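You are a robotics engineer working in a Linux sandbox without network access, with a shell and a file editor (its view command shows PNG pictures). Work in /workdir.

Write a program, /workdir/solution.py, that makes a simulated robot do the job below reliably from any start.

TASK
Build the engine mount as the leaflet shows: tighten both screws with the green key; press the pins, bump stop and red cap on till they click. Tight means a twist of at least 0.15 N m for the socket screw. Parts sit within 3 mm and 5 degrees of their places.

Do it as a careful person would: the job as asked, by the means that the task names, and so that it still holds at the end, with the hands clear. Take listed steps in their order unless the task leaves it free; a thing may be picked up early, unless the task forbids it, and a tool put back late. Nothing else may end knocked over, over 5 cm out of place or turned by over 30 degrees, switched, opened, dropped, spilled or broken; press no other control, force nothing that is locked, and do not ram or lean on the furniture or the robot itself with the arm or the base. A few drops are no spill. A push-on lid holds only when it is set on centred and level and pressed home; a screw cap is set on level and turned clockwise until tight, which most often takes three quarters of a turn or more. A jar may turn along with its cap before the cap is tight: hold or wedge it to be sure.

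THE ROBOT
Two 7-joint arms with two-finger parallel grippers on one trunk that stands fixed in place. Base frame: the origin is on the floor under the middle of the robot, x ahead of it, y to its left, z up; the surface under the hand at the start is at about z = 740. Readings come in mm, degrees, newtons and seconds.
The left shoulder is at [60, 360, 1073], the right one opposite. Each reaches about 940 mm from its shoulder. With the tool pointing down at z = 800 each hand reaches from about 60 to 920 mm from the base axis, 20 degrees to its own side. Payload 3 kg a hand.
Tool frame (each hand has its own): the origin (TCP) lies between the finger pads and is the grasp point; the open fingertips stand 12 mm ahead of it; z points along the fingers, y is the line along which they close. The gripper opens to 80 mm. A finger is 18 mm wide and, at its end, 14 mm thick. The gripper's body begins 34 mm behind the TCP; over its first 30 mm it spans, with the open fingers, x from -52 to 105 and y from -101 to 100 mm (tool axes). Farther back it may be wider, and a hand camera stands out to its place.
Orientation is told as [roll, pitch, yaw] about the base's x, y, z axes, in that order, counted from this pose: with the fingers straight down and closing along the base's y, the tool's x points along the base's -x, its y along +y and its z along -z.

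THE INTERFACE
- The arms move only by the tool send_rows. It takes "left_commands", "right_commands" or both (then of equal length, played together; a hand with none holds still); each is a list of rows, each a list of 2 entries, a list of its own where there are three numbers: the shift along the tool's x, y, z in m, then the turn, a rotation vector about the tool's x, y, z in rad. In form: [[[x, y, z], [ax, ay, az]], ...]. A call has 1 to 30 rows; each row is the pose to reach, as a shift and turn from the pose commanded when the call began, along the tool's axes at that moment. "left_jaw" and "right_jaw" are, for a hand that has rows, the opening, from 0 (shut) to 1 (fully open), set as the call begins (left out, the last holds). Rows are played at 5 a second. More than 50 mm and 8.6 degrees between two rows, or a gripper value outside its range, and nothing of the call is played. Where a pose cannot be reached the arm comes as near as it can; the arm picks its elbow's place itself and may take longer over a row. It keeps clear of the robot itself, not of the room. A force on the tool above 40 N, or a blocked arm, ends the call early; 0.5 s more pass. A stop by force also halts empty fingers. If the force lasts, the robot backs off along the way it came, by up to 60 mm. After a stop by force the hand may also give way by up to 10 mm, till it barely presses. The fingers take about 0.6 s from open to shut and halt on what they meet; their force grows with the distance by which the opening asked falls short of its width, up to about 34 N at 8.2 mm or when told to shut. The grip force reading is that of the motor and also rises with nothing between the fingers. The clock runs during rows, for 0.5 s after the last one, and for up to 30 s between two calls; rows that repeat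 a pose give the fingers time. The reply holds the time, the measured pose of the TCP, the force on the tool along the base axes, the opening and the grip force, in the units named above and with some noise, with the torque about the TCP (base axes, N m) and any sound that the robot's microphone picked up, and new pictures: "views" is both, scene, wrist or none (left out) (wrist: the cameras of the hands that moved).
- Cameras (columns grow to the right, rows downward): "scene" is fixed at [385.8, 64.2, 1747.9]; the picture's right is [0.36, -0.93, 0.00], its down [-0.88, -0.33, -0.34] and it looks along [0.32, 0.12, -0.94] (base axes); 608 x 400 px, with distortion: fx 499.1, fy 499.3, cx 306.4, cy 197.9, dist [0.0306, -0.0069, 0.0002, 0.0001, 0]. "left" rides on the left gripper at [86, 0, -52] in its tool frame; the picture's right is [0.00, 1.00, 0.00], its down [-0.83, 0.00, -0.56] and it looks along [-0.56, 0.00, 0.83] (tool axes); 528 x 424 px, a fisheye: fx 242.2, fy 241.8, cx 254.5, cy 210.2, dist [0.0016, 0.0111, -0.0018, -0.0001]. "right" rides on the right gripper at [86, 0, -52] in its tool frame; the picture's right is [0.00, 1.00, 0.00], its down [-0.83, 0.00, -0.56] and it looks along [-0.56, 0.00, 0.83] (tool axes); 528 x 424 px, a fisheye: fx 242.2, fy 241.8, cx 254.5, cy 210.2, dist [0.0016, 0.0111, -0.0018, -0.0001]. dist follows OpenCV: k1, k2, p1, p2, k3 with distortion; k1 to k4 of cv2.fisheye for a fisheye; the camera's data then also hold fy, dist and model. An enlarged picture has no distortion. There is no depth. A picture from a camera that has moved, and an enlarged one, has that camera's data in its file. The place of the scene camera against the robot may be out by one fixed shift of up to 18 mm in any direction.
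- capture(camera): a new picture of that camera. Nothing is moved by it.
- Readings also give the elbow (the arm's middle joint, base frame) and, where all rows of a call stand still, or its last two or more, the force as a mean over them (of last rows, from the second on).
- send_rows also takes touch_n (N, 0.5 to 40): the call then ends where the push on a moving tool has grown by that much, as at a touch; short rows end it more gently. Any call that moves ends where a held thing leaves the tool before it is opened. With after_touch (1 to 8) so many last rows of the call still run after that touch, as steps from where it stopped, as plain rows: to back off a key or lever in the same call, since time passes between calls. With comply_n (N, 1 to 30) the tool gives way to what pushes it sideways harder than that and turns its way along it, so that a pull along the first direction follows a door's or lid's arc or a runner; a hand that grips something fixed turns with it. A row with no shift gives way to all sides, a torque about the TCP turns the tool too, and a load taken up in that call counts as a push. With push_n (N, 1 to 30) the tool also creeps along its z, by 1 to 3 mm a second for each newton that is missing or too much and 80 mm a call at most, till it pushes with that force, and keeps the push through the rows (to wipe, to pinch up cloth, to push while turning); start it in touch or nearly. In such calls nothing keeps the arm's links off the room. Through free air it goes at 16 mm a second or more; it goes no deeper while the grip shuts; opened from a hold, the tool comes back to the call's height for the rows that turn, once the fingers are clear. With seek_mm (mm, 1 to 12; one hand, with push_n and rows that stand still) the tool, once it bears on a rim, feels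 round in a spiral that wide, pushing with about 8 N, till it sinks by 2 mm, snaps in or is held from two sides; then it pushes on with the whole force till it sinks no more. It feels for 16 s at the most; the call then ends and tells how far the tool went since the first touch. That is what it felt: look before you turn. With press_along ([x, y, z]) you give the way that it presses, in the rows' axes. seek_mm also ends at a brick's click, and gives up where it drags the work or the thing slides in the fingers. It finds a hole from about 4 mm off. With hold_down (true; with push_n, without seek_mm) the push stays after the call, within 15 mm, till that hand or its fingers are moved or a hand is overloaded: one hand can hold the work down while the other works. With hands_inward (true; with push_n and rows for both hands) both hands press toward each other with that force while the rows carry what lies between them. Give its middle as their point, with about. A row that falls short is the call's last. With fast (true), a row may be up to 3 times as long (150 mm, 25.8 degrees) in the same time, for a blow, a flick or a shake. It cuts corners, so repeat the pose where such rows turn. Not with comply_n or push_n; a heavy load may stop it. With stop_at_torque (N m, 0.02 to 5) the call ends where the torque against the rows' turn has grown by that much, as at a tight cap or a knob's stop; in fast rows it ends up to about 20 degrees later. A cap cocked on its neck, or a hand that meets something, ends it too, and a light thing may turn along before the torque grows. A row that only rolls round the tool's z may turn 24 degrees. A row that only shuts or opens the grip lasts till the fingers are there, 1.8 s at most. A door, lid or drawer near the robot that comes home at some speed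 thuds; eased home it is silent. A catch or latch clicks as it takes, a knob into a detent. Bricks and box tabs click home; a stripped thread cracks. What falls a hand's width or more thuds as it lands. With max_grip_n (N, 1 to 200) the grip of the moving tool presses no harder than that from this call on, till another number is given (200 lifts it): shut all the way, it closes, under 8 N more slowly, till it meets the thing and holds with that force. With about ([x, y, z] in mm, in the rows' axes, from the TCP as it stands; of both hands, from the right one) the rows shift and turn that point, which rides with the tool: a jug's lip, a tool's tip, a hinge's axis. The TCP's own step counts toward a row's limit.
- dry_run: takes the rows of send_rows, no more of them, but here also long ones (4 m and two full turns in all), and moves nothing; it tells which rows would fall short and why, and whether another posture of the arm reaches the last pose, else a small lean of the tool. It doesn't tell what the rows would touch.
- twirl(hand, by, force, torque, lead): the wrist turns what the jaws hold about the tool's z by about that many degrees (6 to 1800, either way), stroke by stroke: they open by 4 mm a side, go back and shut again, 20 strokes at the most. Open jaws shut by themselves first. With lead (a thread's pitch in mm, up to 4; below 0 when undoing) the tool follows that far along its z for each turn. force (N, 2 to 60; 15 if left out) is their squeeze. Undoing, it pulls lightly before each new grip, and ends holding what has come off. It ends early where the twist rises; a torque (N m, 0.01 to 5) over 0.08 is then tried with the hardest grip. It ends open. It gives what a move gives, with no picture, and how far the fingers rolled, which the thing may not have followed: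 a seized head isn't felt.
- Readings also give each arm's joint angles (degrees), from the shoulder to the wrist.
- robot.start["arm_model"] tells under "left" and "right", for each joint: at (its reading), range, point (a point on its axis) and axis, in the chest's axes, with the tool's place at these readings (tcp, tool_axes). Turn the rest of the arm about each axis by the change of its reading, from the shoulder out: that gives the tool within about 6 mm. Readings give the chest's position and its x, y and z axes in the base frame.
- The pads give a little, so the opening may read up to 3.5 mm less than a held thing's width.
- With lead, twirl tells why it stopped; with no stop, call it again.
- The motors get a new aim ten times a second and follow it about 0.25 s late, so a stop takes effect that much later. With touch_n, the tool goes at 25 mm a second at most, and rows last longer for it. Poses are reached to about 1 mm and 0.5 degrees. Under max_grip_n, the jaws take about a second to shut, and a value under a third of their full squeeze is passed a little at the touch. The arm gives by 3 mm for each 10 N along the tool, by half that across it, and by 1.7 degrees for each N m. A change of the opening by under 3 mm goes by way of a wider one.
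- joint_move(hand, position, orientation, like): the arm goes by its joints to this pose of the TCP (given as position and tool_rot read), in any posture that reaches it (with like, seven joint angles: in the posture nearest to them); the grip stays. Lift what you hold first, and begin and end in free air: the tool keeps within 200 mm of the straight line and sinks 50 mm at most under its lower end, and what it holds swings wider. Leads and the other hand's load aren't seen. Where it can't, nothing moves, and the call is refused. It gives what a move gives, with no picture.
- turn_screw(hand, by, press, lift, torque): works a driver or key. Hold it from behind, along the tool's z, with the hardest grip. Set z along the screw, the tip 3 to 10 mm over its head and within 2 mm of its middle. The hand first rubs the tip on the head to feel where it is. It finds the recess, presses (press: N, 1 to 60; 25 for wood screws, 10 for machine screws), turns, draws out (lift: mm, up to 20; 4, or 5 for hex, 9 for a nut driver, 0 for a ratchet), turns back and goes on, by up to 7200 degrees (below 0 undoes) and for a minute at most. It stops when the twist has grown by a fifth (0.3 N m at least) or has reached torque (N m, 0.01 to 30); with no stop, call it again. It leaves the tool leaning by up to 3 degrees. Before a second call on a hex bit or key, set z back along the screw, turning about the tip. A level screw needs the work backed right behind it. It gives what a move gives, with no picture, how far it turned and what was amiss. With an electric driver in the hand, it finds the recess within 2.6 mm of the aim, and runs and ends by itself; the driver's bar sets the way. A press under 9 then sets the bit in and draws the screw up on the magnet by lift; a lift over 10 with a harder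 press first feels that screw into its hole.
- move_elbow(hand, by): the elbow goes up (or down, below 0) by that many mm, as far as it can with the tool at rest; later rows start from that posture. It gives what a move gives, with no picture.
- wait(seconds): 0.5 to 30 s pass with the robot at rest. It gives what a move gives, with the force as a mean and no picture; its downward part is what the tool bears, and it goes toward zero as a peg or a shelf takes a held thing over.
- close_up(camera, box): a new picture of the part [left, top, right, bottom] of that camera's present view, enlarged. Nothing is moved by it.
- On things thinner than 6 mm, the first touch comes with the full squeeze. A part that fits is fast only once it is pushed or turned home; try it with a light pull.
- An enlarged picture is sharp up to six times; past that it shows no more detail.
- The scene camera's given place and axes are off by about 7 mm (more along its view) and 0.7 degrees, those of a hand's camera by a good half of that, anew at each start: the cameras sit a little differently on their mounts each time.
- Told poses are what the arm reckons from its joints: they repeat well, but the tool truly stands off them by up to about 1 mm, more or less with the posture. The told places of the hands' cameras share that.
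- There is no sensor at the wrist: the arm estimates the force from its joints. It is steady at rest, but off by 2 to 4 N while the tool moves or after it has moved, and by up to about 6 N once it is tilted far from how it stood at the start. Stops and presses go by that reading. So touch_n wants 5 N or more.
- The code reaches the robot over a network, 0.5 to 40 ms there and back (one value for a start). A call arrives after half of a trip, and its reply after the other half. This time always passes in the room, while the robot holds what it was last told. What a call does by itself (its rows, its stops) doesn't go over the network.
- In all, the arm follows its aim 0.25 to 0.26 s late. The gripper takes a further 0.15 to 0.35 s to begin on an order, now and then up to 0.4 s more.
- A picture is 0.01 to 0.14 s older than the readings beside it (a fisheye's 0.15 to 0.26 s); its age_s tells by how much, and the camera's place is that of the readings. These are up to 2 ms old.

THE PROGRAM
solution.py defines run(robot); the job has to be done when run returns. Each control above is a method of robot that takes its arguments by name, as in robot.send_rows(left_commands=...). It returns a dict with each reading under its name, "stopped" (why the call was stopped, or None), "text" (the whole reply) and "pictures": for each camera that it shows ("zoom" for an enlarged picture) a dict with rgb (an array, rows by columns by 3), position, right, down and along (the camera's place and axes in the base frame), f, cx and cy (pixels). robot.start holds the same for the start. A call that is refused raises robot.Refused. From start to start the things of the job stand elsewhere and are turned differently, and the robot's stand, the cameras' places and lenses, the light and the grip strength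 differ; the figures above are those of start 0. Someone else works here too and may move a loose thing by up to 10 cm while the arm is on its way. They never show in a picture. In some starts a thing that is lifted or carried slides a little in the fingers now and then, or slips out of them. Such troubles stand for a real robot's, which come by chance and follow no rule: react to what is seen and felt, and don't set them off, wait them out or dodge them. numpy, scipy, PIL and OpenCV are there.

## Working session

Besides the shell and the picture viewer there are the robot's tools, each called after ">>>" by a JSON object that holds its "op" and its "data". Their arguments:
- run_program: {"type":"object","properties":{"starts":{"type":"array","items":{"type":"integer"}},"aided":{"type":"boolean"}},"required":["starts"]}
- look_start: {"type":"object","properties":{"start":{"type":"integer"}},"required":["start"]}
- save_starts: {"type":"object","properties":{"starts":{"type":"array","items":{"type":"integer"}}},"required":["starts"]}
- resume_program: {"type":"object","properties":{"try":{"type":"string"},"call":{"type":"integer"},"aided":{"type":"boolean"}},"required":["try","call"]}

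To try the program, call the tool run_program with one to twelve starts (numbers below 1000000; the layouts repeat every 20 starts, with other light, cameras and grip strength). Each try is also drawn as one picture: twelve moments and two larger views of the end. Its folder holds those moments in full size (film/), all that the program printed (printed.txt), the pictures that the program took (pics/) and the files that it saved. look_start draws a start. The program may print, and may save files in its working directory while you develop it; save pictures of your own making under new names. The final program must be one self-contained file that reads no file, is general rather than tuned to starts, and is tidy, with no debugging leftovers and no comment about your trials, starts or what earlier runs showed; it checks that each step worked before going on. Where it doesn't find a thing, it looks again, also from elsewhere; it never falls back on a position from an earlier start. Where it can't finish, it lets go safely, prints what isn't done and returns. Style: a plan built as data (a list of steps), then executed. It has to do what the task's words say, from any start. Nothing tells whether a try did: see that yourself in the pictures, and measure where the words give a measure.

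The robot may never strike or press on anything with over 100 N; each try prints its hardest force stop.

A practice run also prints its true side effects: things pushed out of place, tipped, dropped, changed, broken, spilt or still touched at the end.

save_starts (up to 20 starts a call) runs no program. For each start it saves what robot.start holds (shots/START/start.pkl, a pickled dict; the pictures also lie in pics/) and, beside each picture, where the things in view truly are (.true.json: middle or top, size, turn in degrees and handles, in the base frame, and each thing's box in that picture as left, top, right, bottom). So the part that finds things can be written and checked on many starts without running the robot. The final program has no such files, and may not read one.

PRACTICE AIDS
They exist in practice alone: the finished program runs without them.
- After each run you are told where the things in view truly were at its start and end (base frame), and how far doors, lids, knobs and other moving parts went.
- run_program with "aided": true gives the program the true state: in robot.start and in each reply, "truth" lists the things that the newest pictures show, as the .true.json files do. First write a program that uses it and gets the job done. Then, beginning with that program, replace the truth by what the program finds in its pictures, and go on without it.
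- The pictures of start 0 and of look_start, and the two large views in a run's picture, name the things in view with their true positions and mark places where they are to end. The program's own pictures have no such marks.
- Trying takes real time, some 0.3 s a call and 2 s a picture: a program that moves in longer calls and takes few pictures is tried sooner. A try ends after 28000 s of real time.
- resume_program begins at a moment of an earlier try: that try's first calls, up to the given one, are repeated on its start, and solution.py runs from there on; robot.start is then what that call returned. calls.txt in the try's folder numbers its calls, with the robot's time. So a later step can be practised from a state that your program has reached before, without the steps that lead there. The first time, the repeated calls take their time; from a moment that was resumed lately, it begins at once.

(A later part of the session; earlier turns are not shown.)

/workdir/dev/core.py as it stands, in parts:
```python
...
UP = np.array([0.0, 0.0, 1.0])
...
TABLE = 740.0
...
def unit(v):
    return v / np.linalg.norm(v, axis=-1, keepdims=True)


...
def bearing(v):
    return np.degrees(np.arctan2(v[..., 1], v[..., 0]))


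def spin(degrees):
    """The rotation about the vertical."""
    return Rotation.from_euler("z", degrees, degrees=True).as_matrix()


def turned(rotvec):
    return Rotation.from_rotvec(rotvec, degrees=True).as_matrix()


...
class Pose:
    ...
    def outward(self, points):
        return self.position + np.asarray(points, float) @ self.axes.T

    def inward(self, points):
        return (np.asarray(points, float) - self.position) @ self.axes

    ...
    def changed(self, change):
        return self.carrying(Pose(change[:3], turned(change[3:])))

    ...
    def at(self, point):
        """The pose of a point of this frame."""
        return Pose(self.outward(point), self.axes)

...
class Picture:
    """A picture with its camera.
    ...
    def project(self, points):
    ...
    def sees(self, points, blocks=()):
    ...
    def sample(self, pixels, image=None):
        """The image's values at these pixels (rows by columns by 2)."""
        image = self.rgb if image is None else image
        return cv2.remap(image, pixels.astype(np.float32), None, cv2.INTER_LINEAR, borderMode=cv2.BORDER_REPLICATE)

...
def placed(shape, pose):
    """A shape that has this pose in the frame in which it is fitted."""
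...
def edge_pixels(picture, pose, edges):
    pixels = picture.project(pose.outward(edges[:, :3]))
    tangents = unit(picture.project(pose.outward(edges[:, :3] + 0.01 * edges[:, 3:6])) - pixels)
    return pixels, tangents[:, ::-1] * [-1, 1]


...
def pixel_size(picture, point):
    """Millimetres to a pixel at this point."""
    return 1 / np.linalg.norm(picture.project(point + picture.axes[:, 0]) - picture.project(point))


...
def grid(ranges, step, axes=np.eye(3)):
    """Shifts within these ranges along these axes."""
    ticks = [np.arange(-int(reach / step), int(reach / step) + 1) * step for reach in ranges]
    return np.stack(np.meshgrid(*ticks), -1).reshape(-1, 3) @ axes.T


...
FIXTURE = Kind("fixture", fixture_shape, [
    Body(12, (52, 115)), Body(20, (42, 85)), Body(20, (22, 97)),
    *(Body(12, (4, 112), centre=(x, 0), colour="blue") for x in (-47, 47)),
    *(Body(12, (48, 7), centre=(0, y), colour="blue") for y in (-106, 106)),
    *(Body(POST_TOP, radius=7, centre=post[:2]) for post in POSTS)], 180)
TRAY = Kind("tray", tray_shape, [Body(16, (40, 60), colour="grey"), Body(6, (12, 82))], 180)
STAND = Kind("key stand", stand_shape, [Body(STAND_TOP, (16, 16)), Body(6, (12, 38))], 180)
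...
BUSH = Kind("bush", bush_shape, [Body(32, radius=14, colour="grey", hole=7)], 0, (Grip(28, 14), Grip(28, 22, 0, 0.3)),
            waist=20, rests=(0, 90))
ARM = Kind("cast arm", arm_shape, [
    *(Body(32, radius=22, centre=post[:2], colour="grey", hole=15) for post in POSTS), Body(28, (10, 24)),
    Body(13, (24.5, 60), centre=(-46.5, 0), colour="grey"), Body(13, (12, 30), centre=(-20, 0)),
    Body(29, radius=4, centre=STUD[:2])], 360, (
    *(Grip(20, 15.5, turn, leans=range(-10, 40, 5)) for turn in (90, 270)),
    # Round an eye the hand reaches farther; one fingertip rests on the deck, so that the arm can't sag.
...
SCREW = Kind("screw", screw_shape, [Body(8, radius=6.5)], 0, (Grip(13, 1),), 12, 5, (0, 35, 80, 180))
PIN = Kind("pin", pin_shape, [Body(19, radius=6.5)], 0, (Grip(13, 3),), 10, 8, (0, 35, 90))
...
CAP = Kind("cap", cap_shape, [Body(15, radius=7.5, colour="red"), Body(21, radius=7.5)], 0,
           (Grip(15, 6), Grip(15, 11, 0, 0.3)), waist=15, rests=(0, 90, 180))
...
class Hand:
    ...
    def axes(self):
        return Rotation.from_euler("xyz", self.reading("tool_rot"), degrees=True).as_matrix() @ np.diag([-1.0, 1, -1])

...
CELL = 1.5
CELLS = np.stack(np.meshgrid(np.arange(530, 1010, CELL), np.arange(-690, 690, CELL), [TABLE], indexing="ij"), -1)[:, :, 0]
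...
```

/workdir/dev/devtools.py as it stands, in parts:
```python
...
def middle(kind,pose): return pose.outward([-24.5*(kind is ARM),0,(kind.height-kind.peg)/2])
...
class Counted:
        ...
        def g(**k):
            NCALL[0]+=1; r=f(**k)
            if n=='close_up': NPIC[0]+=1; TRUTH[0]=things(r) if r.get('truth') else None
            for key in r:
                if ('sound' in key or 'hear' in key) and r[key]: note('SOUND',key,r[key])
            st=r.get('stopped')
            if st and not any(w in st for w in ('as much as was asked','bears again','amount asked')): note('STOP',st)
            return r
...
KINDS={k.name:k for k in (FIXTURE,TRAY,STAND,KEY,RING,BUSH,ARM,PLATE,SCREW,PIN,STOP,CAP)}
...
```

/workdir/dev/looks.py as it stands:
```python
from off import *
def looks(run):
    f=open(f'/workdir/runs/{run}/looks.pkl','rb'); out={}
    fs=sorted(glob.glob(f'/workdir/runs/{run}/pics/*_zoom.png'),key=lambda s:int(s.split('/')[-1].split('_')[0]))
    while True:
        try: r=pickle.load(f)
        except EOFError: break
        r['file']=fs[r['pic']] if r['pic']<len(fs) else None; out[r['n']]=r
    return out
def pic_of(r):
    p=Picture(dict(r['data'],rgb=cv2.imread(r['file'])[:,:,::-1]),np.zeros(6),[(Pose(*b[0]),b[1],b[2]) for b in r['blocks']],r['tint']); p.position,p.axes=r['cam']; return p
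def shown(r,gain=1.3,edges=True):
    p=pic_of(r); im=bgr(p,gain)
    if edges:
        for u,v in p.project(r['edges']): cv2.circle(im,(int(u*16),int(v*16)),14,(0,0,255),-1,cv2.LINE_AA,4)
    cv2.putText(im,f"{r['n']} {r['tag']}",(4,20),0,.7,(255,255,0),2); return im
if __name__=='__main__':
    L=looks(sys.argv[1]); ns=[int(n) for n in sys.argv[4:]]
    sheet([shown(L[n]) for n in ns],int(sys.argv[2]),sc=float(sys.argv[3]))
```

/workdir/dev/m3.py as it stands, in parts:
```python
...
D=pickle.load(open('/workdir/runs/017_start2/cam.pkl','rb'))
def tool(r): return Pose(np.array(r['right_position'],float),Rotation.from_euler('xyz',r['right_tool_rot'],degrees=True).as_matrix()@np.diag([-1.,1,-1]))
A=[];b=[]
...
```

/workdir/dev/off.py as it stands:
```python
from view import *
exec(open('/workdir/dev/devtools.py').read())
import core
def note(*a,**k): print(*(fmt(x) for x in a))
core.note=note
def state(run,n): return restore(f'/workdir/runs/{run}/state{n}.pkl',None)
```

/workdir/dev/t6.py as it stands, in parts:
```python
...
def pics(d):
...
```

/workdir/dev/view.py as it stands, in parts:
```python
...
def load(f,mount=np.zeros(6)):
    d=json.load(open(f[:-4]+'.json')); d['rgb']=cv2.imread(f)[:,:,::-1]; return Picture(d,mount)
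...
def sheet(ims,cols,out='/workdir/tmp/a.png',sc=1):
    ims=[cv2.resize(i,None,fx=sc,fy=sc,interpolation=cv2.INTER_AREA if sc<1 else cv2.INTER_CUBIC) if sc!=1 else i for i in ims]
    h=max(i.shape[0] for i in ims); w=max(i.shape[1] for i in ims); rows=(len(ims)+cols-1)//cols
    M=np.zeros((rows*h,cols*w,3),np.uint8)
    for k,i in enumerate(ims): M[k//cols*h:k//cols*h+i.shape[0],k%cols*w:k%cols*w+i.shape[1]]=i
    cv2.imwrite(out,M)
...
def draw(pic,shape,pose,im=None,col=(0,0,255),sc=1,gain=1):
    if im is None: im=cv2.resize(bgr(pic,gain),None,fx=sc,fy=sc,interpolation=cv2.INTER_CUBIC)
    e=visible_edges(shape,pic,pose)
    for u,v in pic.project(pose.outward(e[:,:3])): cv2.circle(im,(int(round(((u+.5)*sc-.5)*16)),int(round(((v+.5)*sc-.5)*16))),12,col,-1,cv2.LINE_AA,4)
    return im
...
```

```bash
cd /workdir/dev; grep -h "TROUBLE\|lost\|no way" ../runs/034_start*/log.txt | cut -c1-120; cat > t25.py <<'EOF'
from looks import *
import re
def cases(runs=(61,63,66,67,69)):
    out=[]
    for s in runs:
        for l in [l for l in open(f'/workdir/runs/034_start{s}/log.txt') if '] close' in l][::3]:
            m=re.match(r'\[\d+\] close (.*) \[(.*)\] (\d+) \[(.*)\] #(\d+)',l); out.append((s,int(m[5]),KINDS[m[1]],np.array(m[2].split(),float),int(m[3]),np.array(m[4].split(),float)))
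    return out
LL={}
def pics_of(s,n):
    if s not in LL: LL[s]=looks(f'034_start{s}')
    return [pic_of(LL[s][n+i]) for i in range(3)]
def crop(im,p,c,r,size=150):
    u,v=p.project(c); h=r/pixel_size(p,c); M=np.array([[size/2/h,0,size/2-u*size/2/h],[0,size/2/h,size/2-v*size/2/h]]); return cv2.warpAffine(im,M,(size,size),flags=cv2.INTER_AREA)
if __name__=='__main__':
    C=cases(); print(len(C),[(k.name,t) for s,n,k,c,t,p in C])
    ims=[]
    for s,n,k,c,t,pt in C:
        if k in (PIN,BUSH) and t not in (0,180):
            P=pics_of(s,n); ims+=[crop(bgr(p,1.2),p,c,26,170) for p in P]
    print(pixel_size(P[0],c)); sheet(ims,9)
EOF
python3 t25.py
```

```text
[179] TROUBLE pin the fingers met something beside the pin
[226] TROUBLE bush the arm doesn't reach that far
[354] lost key
[359] TROUBLE key the arm doesn't reach that far
[399] TROUBLE cast arm the fingers met something beside the cast arm
[357] TROUBLE key the arm doesn't reach that far
49 [('pin', 90), ('cap', 0), ('bush', 90), ('screw', 74), ('bump stop', 90), ('ring', 0), ('key', 90), ('plate', 0), ('cast arm', 19), ('pin', 90), ('cap', 90), ('bush', 90), ('pin', 90), ('screw', 0), ('bush', 90), ('bump stop', 90), ('ring', 33), ('plate', 22), ('cast arm', 11), ('pin', 90), ('cap', 0), ('bush', 0), ('pin', 90), ('screw', 0), ('bush', 90), ('bump stop', 117), ('ring', 180), ('plate', 10), ('cast arm', 5), ('pin', 90), ('cap', 180), ('bush', 180), ('pin', 90), ('screw', 0), ('bush', 90), ('bump stop', 45), ('ring', 138), ('key', 90), ('plate', 0), ('pin', 90), ('cap', 180), ('bush', 0), ('pin', 90), ('screw', 0), ('bush', 90), ('bump stop', 180), ('ring', 0), ('plate', 0), ('cast arm', 7)]
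0.21492357080320146
```

View /workdir/tmp/a.png

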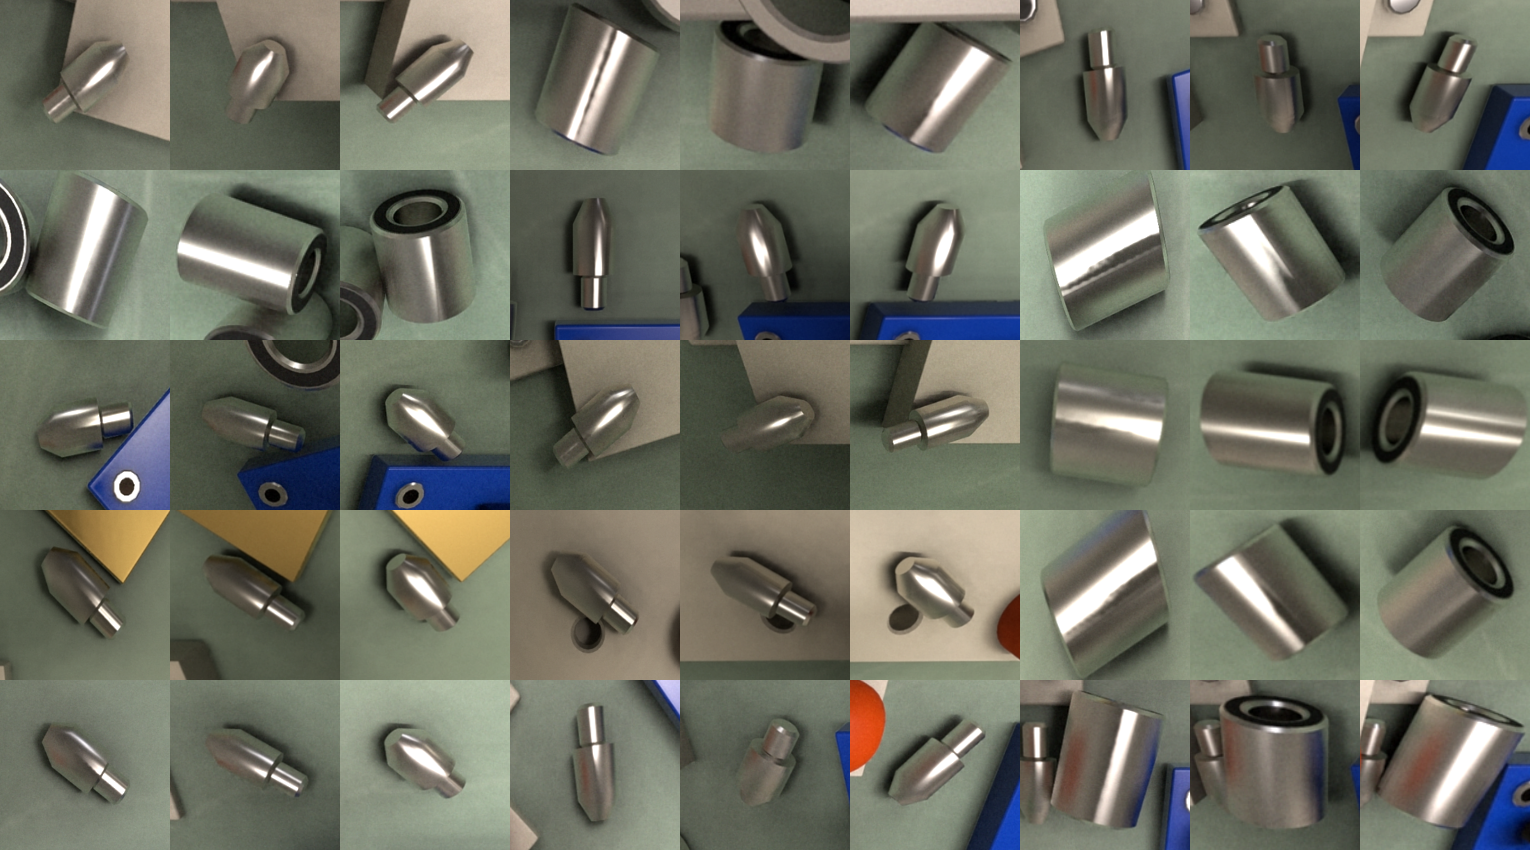

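```bash
cd /workdir/dev; cat > t26.py <<'EOF'
from t25 import *
import time,multiprocessing as mp
K=float(os.environ.get('K',.03)); M=float(os.environ.get('M',1.5))
def outline_maps(pic,point):
    mm=1/pixel_size(pic,point)
    soft=cv2.GaussianBlur(np.log(pic.rgb+10),(0,0),1.3)
    gx,gy=(cv2.Sobel(soft,-1,*o)*1.3*2.5/8 for o in((1,0),(0,1)))
    busy=cv2.GaussianBlur(np.sqrt((gx**2+gy**2).mean(-1)),(0,0),.4*mm)
    maps=[]
    for a in np.radians(np.arange(16)*22.5):
        c,s=np.cos(a),np.sin(a)
        step=np.maximum(np.sqrt(((gx*c+gy*s)**2).mean(-1))-np.sqrt(((gy*c-gx*s)**2).mean(-1)),0).astype(np.float32)
        beyond=cv2.warpAffine(busy,np.float32([[1,0,-c*1.6*mm],[0,1,-s*1.6*mm]]),busy.shape[::-1])
        maps.append(step**2/(step**2+K**2+(M*beyond)**2))
    return np.array(maps)
def widened(maps,r):
    k=cv2.getStructuringElement(cv2.MORPH_ELLIPSE,(2*int(r)+1,)*2)
    return np.array([cv2.GaussianBlur(cv2.dilate(m,k),(0,0),max(r/2,.5)) for m in maps])
def scan(shape,pics,maps,poses,shifts):
    best=(-1,None)
    for t in poses:
        sc=np.zeros(len(shifts))
        for p,m in zip(pics,maps):
            e=shape(t.inward(p.position)); e=e[::max(1,len(e)//60)]
            n=edge_pixels(p,t,e)[1]; b=np.round(bearing(n)/22.5).astype(int)%16
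            px=np.clip(p.project(t.outward(e[:,:3])+shifts[:,None])+.5,0,np.array(m.shape[:0:-1])-1).astype(int)
            sc+=m[b,px[...,1],px[...,0]].mean(1)/len(pics)
        if sc.max()>best[0]: best=(sc.max(),Pose(t.position+shifts[sc.argmax()],t.axes))
    return best
def fit2(kind,pics,point):
    shape,step=placed(kind.shape,Pose(-kind.waist*UP)),1.2+kind.radius/40
    maps=[outline_maps(p,point) for p in pics]
    W={r:[widened(m,r/pixel_size(p,point)) for p,m in zip(pics,maps)] for r in (step*.7,.35)}
    coarse,fine=W.values(); reach=12+kind.radius; G=[]
    for tilt in kind.rests:
        for sector in range(0,360 if tilt%180 else max(kind.period,1),30):
            poses=[Pose(point,spin(y)@turned([0,tilt,0])) for y in range(sector,sector+30,6)][:None if tilt%180 or kind.period else 1]
            _,pose=scan(shape,pics[:1],coarse,poses,grid([reach,reach,0],step))
            ray=unit(pics[0].position-pose.position)
            shifts=(grid([step,step,0],step)+np.arange(-6,50,step)[:,None,None]*ray).reshape(-1,3)
            G.append(scan(shape,pics,coarse,[pose],shifts))
    G.sort(key=lambda g:-g[0]); F=[]
    for s0,pose in G[:6]:
        for lean,sp,maps_,st in ((24,8,coarse,step),(8,4,coarse,step/2),(3,1.5,fine,.5)):
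            leans=[pose.changed(np.array([0,0,0,*t])) for t in grid([lean,lean,0],sp)]
            s,pose=scan(shape,pics,maps_,leans,grid([2*st,2*st,3*st],st))
        F.append((s,s0,pose.at(-kind.waist*UP)))
    F.sort(key=lambda g:-g[0]); return F
def work(a):
    s,n,kn,c,tilt,pt=a; kind=KINDS[kn]; pics=pics_of(s,n); t=time.time()
    F=fit2(kind,pics,pt); sc,s0,pose=F[0]; err=middle(kind,pose)-c
    other=[f[0] for f in F if np.linalg.norm(f[2].position-pose.position)>4]
    txt=f"{s} {n} {kind.name} tilt {tilt} got {pose.tilt:.0f} err {np.round(err,1)} score {sc:.2f} coarse {s0:.2f} next {max(other,default=0):.2f} t {time.time()-t:.0f} {'BAD'*int(np.linalg.norm(err)>3.5)}"
    return txt,[crop(draw(p,kind.shape,pose,gain=1.2),p,c,kind.radius+18,170) for p in pics]
if __name__=='__main__':
    jobs=[(s,n,k.name,c,t,p) for s,n,k,c,t,p in cases() if any(a in k.name for a in sys.argv[1:])]
    with mp.Pool(2) as P: R=P.map(work,jobs)
    for t,_ in R: print(t)
    sheet([i for _,ims in R for i in ims],9)
EOF
export OMP_NUM_THREADS=1; time python3 t26.py pin bush
```

```text
61 4 pin tilt 90 got 90 err [-0.4 -0.7 -1.3] score 0.62 coarse 0.66 next 0.45 t 5 
61 14 bush tilt 90 got 92 err [ 0.1 -0.2 -0.3] score 0.61 coarse 0.69 next 0.59 t 4 
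63 4 pin tilt 90 got 90 err [ 0.6 -0.  -1.1] score 0.66 coarse 0.72 next 0.49 t 5 
63 14 bush tilt 90 got 89 err [ 0.1  0.1 -0.3] score 0.66 coarse 0.55 next 0.64 t 4 
63 25 pin tilt 90 got 89 err [ 0.3 -0.5 -1.2] score 0.65 coarse 0.72 next 0.55 t 5 
63 35 bush tilt 90 got 89 err [-1.   0.1  0.4] score 0.74 coarse 0.64 next 0.72 t 3 
66 4 pin tilt 90 got 95 err [ 0.1 -0.2 -0. ] score 0.55 coarse 0.64 next 0.49 t 5 
66 14 bush tilt 0 got 2 err [ 0.2 -0.6 -0.2] score 0.69 coarse 0.81 next 0.36 t 4 
66 25 pin tilt 90 got 88 err [ 0.7  0.  -1.4] score 0.62 coarse 0.57 next 0.46 t 5 
66 35 bush tilt 90 got 89 err [ 0.5  0.5 -1.3] score 0.60 coarse 0.63 next 0.55 t 3 
67 4 pin tilt 90 got 82 err [ 0.1 -1.2 -8.4] score 0.55 coarse 0.67 next 0.45 t 5 BAD
67 14 bush tilt 180 got 2 err [ 0.4 -0.6 -1. ] score 0.68 coarse 0.80 next 0.35 t 3 
67 25 pin tilt 90 got 88 err [-0.3 -0.2 -1.4] score 0.63 coarse 0.71 next 0.49 t 5 
67 35 bush tilt 90 got 90 err [-0.5 -0.2 -0.3] score 0.71 coarse 0.80 next 0.68 t 4 
69 4 pin tilt 90 got 86 err [ 0.9 -0.2 -9.7] score 0.56 coarse 0.66 next 0.54 t 5 BAD
69 14 bush tilt 0 got 3 err [ 0.2 -0.3 -0.1] score 0.76 coarse 0.83 next 0.42 t 3 
69 25 pin tilt 90 got 89 err [-0.   0.3 -0.8] score 0.63 coarse 0.71 next 0.47 t 5 
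69 35 bush tilt 90 got 90 err [-0.6  0.5 -1.2] score 0.61 coarse 0.41 next 0.61 t 3 
real	0m39.574s
user	1m12.803s
sys	0m1.398s
```

```bash
cd /workdir/dev; python3 - <<'EOF'
s=open('t26.py').read()
s=s.replace("np.arange(-6,50,step)[:,None,None]*ray","(np.arange(-1,45,step)+TABLE-lowest(shape,pose))[:,None,None]*ray/ray[2]")
s=s.replace("def fit2(","def lowest(shape,pose): return pose.outward(shape(pose.inward(pose.position+[900,0,0]))[:,:3])[:,2].min() if shape.flag else pose.position[2]-22\ndef fit2(")
s=s.replace("    maps=[outline_maps","    shape.flag=kind is not ARM\n    maps=[outline_maps")
s=s.replace("        F.append((s,s0","        if lowest(shape,pose)>TABLE-3.5: F.append((s,s0")
s=s.replace("F.sort(key=lambda g:-g[0]); return F","F.sort(key=lambda g:-g[0]); return F or [(0,0,pose)]")
open('t26.py','w').write(s)
EOF
cat > t27.py <<'EOF'
import t26
from t26 import *
def w(a):
    t26.K,t26.M=a[0]; s,n,kn,c,tilt,pt,pos=a[1]; kind=KINDS[kn]
    sc,s0,pose=fit2(kind,pics_of(s,n),pt); return pos,sc,np.linalg.norm(middle(kind,pose)-c)
C=cases()
jobs=[(s,n,'pin',c,t,p,1) for s,n,k,c,t,p in C if k is PIN]+[(s,n,'pin',c,t,p,0) for s,n,k,c,t,p in C if k in (SCREW,CAP)][:9]
with mp.Pool(2) as P:
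    for km in ((.03,1.5),(.015,1.5),(.015,3),(.03,3),(.06,3),(.008,3)):
        R=P.map(w,[(km,j) for j in jobs])
        print(km,'pos',' '.join(f"{sc:.2f}{'!'*int(e>3.5)}" for p,sc,e in R if p),'| neg',' '.join(f'{sc:.2f}' for p,sc,e in R if not p),flush=True)
EOF
export OMP_NUM_THREADS=1; time python3 t27.py
```

```text
multiprocessing.pool.RemoteTraceback: 
"""
Traceback (most recent call last):
  File "/workdir/dev/t27.py", line 5, in w
    sc,s0,pose=fit2(kind,pics_of(s,n),pt); return pos,sc,np.linalg.norm(middle(kind,pose)-c)
    ^^^^^^^^^^
ValueError: too many values to unpack (expected 3)
"""

The above exception was the direct cause of the following exception:

Traceback (most recent call last):
  File "/workdir/dev/t27.py", line 10, in <module>
    R=P.map(w,[(km,j) for j in jobs])
ValueError: too many values to unpack (expected 3)

real	0m15.660s
user	0m29.338s
sys	0m0.743s
```

```bash
cd /workdir/dev; sed -i 's/pics_of(s,n),pt); return/pics_of(s,n),pt)[0]; return/' t27.py; export OMP_NUM_THREADS=1; time python3 t27.py
```

```text
(0.03, 1.5) pos 0.62 0.67 0.64 0.55 0.62 0.55 0.63 0.53 0.64 | neg 0.49 0.51 0.46 0.62 0.53 0.52 0.54 0.00 0.55
(0.015, 1.5) pos 0.64 0.69 0.66 0.57 0.64 0.57 0.65 0.55 0.66 | neg 0.50 0.54 0.48 0.63 0.53 0.53 0.56 0.00 0.56
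(0.015, 3) pos 0.44 0.50 0.46 0.34 0.43 0.31 0.47 0.24! 0.45 | neg 0.41 0.40 0.36 0.45 0.43 0.36 0.44 0.00 0.45
(0.03, 3) pos 0.43 0.49 0.45 0.34 0.43 0.35! 0.46 0.26 0.44 | neg 0.40 0.39 0.35 0.44 0.42 0.36 0.44 0.00 0.45
(0.06, 3) pos 0.40 0.46 0.43 0.32 0.40 0.28 0.43 0.00! 0.41 | neg 0.39 0.37 0.33 0.42 0.00 0.33 0.42 0.00 0.43
(0.008, 3) pos 0.44 0.50 0.46 0.34 0.43 0.31 0.47 0.25! 0.45 | neg 0.41 0.40 0.36 0.45 0.00 0.37 0.44 0.00 0.46
real	4m34.741s
user	8m52.958s
sys	0m3.350s
```

```bash
cd /workdir/dev; sed -i 's/return pos,sc,np.linalg.norm(middle(kind,pose)-c)/return pos,sc,np.linalg.norm(middle(kind,pose)-c),pose.tilt/; s/for km in .*/for km in ((.03,1.0),(.03,.6),(.015,.9)):/; s/for p,sc,e in R if p/for p,sc,e,t in R if p/; s/f.{sc:.2f}. for p,sc,e in R if not p/f"{sc:.2f}@{t:.0f}" for p,sc,e,t in R if not p/' t27.py; export OMP_NUM_THREADS=1; time python3 t27.py
cat > t28.py <<'EOF'
from looks import *
def edge_maps(pictures,things):
    blocks=[b for t in things for b in t.blocks(4)]; out=[]
    for p in pictures:
        soft=cv2.GaussianBlur(np.log(p.rgb+10),(0,0),1.0)
        e=np.sqrt(sum(cv2.Sobel(soft,-1,*o)**2 for o in((1,0),(0,1))).mean(-1))/8
        pts=CELLS+10*UP; seen=p.sees(pts,blocks)
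        out.append((p.sample(p.project(pts),e)*seen,seen))
    return out
def over(run,job,which):
    fs=sorted(glob.glob(f'/workdir/runs/{run}/pics/*_zoom.png'),key=lambda s:int(s.split('/')[-1].split('_')[0]))
    J=[json.load(open(f[:-4]+'.json')) for f in fs]; P=np.array([j['position'] for j in J])
    starts=[i for i in range(len(fs)-5) if np.abs(P[i:i+6]-P[:6]).max()<15]; i=starts[which]; out=[]
    for k in range(6):
        h=job.hands['left' if k<3 else 'right']; d=dict(J[i+k],rgb=cv2.imread(fs[i+k])[:,:,::-1])
        told=np.column_stack([d['right'],d['down'],d['along']]); axes=told@h.camera_axes.T; h.reply=dict(h.reply)
        h.reply[h.side+'_position']=np.array(d['position'])-axes@h.camera_place; h.reply[h.side+'_tool_rot']=Rotation.from_matrix(axes@np.diag([-1.,1,-1])).as_euler('xyz',degrees=True); h.reply[h.side+'_width']=80
        out.append(Picture(d,h.mount,h.blocks(),h.table_tint))
    return out
if __name__=='__main__':
    ims=[]
    for run,n,which,kind,true in (('033_start31',16,1,PIN,(748,-243)),('033_start30',18,2,CAP,(676,-77)),('033_start33',4,1,BUSH,(757,218))):
        j0,j=state(run,1),state(run,n); fixed=(FIXTURE,TRAY,STAND)
        A=edge_maps(over(run,j0,0),[t for t in j0.bench.things if t.kind not in fixed])
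        known=[t for t in j.bench.things if t.kind not in fixed and (t.kind is not kind or t in j.fitted.values())]
        B=edge_maps(over(run,j,which),known)
        new=sum(np.clip(b-1.3*ndimage.maximum_filter(a,3)-.015,0,.05) for (a,_),(b,_) in zip(A,B))/np.maximum(sum(s for _,s in B),1.5)
        sm=ndimage.gaussian_filter(new,6/CELL); s=sm.copy(); o=[]
        for _ in range(6):
            c=np.unravel_index(s.argmax(),s.shape); o.append(f"{s[c]*1000:.1f}@{CELLS[c][:2].round()}{'*'*int(np.linalg.norm(CELLS[c][:2]-true)<20)}"); s[np.linalg.norm(CELLS-CELLS[c],axis=-1)<30]=0
        print(run,*o); ims.append(cv2.cvtColor(np.clip(new*8000,0,255).astype(np.uint8)[::-1,::-1],cv2.COLOR_GRAY2BGR))
    sheet(ims,1)
EOF
python3 t28.py
```

```text
(0.03, 1.0) pos 0.70 0.74 0.73 0.66 0.71 0.66 0.72 0.63 0.72 | neg 0.54@16 0.70@17 0.52@107 0.71@90 0.56@14 0.62@89 0.56@9 0.00@4 0.58@9
(0.03, 0.6) pos 0.76 0.81 0.79 0.76 0.78 0.75 0.80 0.71 0.81 | neg 0.60@16 0.74@17 0.59@107 0.78@88 0.00@16 0.73@88 0.64@11 0.00@2 0.63@14
(0.015, 0.9) pos 0.76 0.79 0.77 0.71 0.76 0.71 0.76 0.70 0.78 | neg 0.57@16 0.73@17 0.57@106 0.74@89 0.59@12 0.66@89 0.62@11 0.50@88 0.63@13
033_start31 35.5@[ 758. -240.]* 28.6@[744. -20.] 28.3@[744. -57.] 27.1@[744.  10.] 26.2@[ 714. -192.] 25.3@[ 714. -236.]
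033_start30 41.6@[674. -76.]* 30.1@[ 744. -129.] 27.8@[ 764. -290.] 26.9@[ 764. -336.] 26.2@[ 714. -380.] 25.1@[ 714. -291.]
033_start33 39.1@[752. 207.]* 27.6@[766. 234.]* 16.9@[736. 232.] 9.7@[782. 208.] 9.0@[870. 597.] 8.3@[818. 573.]
real	2m13.051s
user	4m17.640s
sys	0m1.792s
```

View /workdir/tmp/a.png

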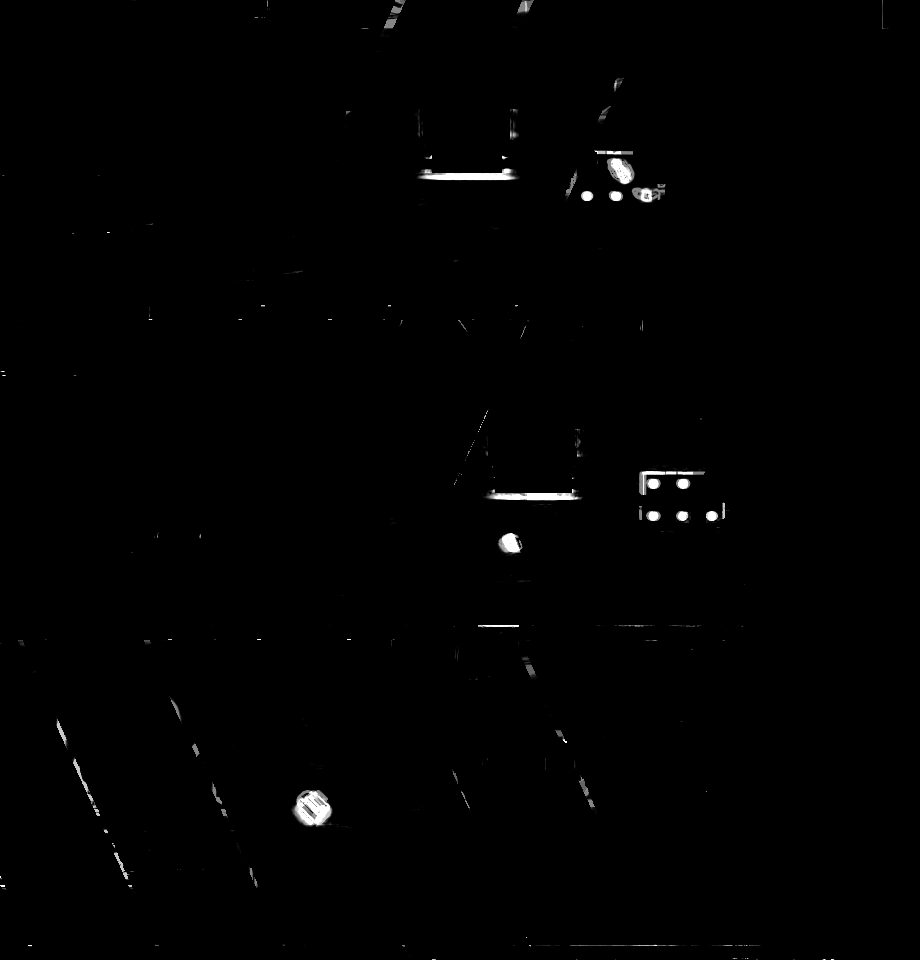

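```bash
cd /workdir/dev; export OMP_NUM_THREADS=1; time K=.02 M=.9 python3 t26.py cap screw stop ring key plate arm
```

```text
61 9 cap tilt 0 got 2 err [ 0.1 -0.3 -0. ] score 0.93 coarse 0.95 next 0.79 t 4 
61 26 screw tilt 74 got 3 err [-21.1  22.5  -8.7] score 0.84 coarse 0.74 next 0.84 t 4 BAD
61 33 bump stop tilt 90 got 92 err [-0.1 -0.  -0.7] score 0.91 coarse 0.86 next 0.58 t 6 
61 44 ring tilt 0 got 2 err [ 0.  -0.6 -0.1] score 0.89 coarse 0.95 next 0.00 t 1 
61 48 key tilt 90 got 84 err [-0.9 -2.1  7. ] score 0.50 coarse 0.53 next 0.43 t 4 BAD
61 53 plate tilt 0 got 2 err [ 0.  -0.9  1. ] score 0.57 coarse 0.64 next 0.31 t 3 
61 58 cast arm tilt 19 got 20 err [-0.3 -0.1 -1.6] score 0.58 coarse 0.49 next 0.30 t 6 
63 9 cap tilt 90 got 91 err [ 0.4  1.  -0.7] score 0.87 coarse 0.72 next 0.83 t 4 
63 30 screw tilt 0 got 3 err [ 0.6 -0.1 -1. ] score 0.69 coarse 0.70 next 0.68 t 4 
63 46 bump stop tilt 90 got 88 err [ 0.2  0.3 -1. ] score 0.83 coarse 0.82 next 0.53 t 6 
63 57 ring tilt 33 got 33 err [-0.1 -0.   0.6] score 0.70 coarse 0.55 next 0.00 t 1 
63 63 plate tilt 22 got 11 err [-1.  -0.8 -1.1] score 0.53 coarse 0.64 next 0.34 t 3 
63 68 cast arm tilt 11 got 8 err [ 59.5 -73.6  -6.5] score 0.33 coarse 0.43 next 0.30 t 6 BAD
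66 9 cap tilt 0 got 4 err [-0.  -0.3 -0.2] score 0.95 coarse 0.95 next 0.77 t 4 
66 30 screw tilt 0 got 1 err [ 0.7 -0.7 -0.8] score 0.79 coarse 0.74 next 0.00 t 4 
66 46 bump stop tilt 117 got 116 err [-0.4  0.1 -0.6] score 0.92 coarse 0.92 next 0.68 t 5 
66 57 ring tilt 180 got 2 err [-0.3 -0.  -0.1] score 0.90 coarse 0.95 next 0.00 t 1 
66 63 plate tilt 10 got 11 err [-0.  -0.  -0.3] score 0.61 coarse 0.56 next 0.39 t 3 
66 68 cast arm tilt 5 got 7 err [ 0.6 -0.6 -0.9] score 0.59 coarse 0.57 next 0.29 t 6 
67 9 cap tilt 180 got 3 err [-0.7 -0.1  2.1] score 0.90 coarse 0.91 next 0.89 t 4 
67 30 screw tilt 0 got 2 err [-0.9 -0.6 -0.8] score 0.80 coarse 0.73 next 0.73 t 5 
67 46 bump stop tilt 45 got 44 err [-0.4  0.   0. ] score 0.89 coarse 0.90 next 0.74 t 6 
67 57 ring tilt 138 got 39 err [-0.3 -0.4 -0.5] score 0.70 coarse 0.56 next 0.00 t 1 
67 61 key tilt 90 got 80 err [-2.   1.  -3.6] score 0.51 coarse 0.52 next 0.51 t 4 BAD
67 66 plate tilt 0 got 3 err [-1.4 -0.   1.5] score 0.51 coarse 0.61 next 0.33 t 3 
69 9 cap tilt 180 got 3 err [-1.  -0.4  1.6] score 0.88 coarse 0.94 next 0.87 t 4 
69 30 screw tilt 0 got 0 err [ 0.1 -0.5 -0.6] score 0.79 coarse 0.69 next 0.66 t 5 
69 46 bump stop tilt 180 got 177 err [-0.7  0.   0.9] score 0.85 coarse 0.81 next 0.83 t 6 
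69 57 ring tilt 0 got 0 err [ 0.1  0.1 -0.1] score 0.88 coarse 0.93 next 0.00 t 1 
69 63 plate tilt 0 got 3 err [-0.7 -0.   1. ] score 0.61 coarse 0.70 next 0.30 t 3 
69 68 cast arm tilt 7 got 8 err [-0.3 -2.  -3. ] score 0.49 coarse 0.61 next 0.31 t 6 BAD
real	1m3.811s
user	2m0.457s
sys	0m2.312s
```

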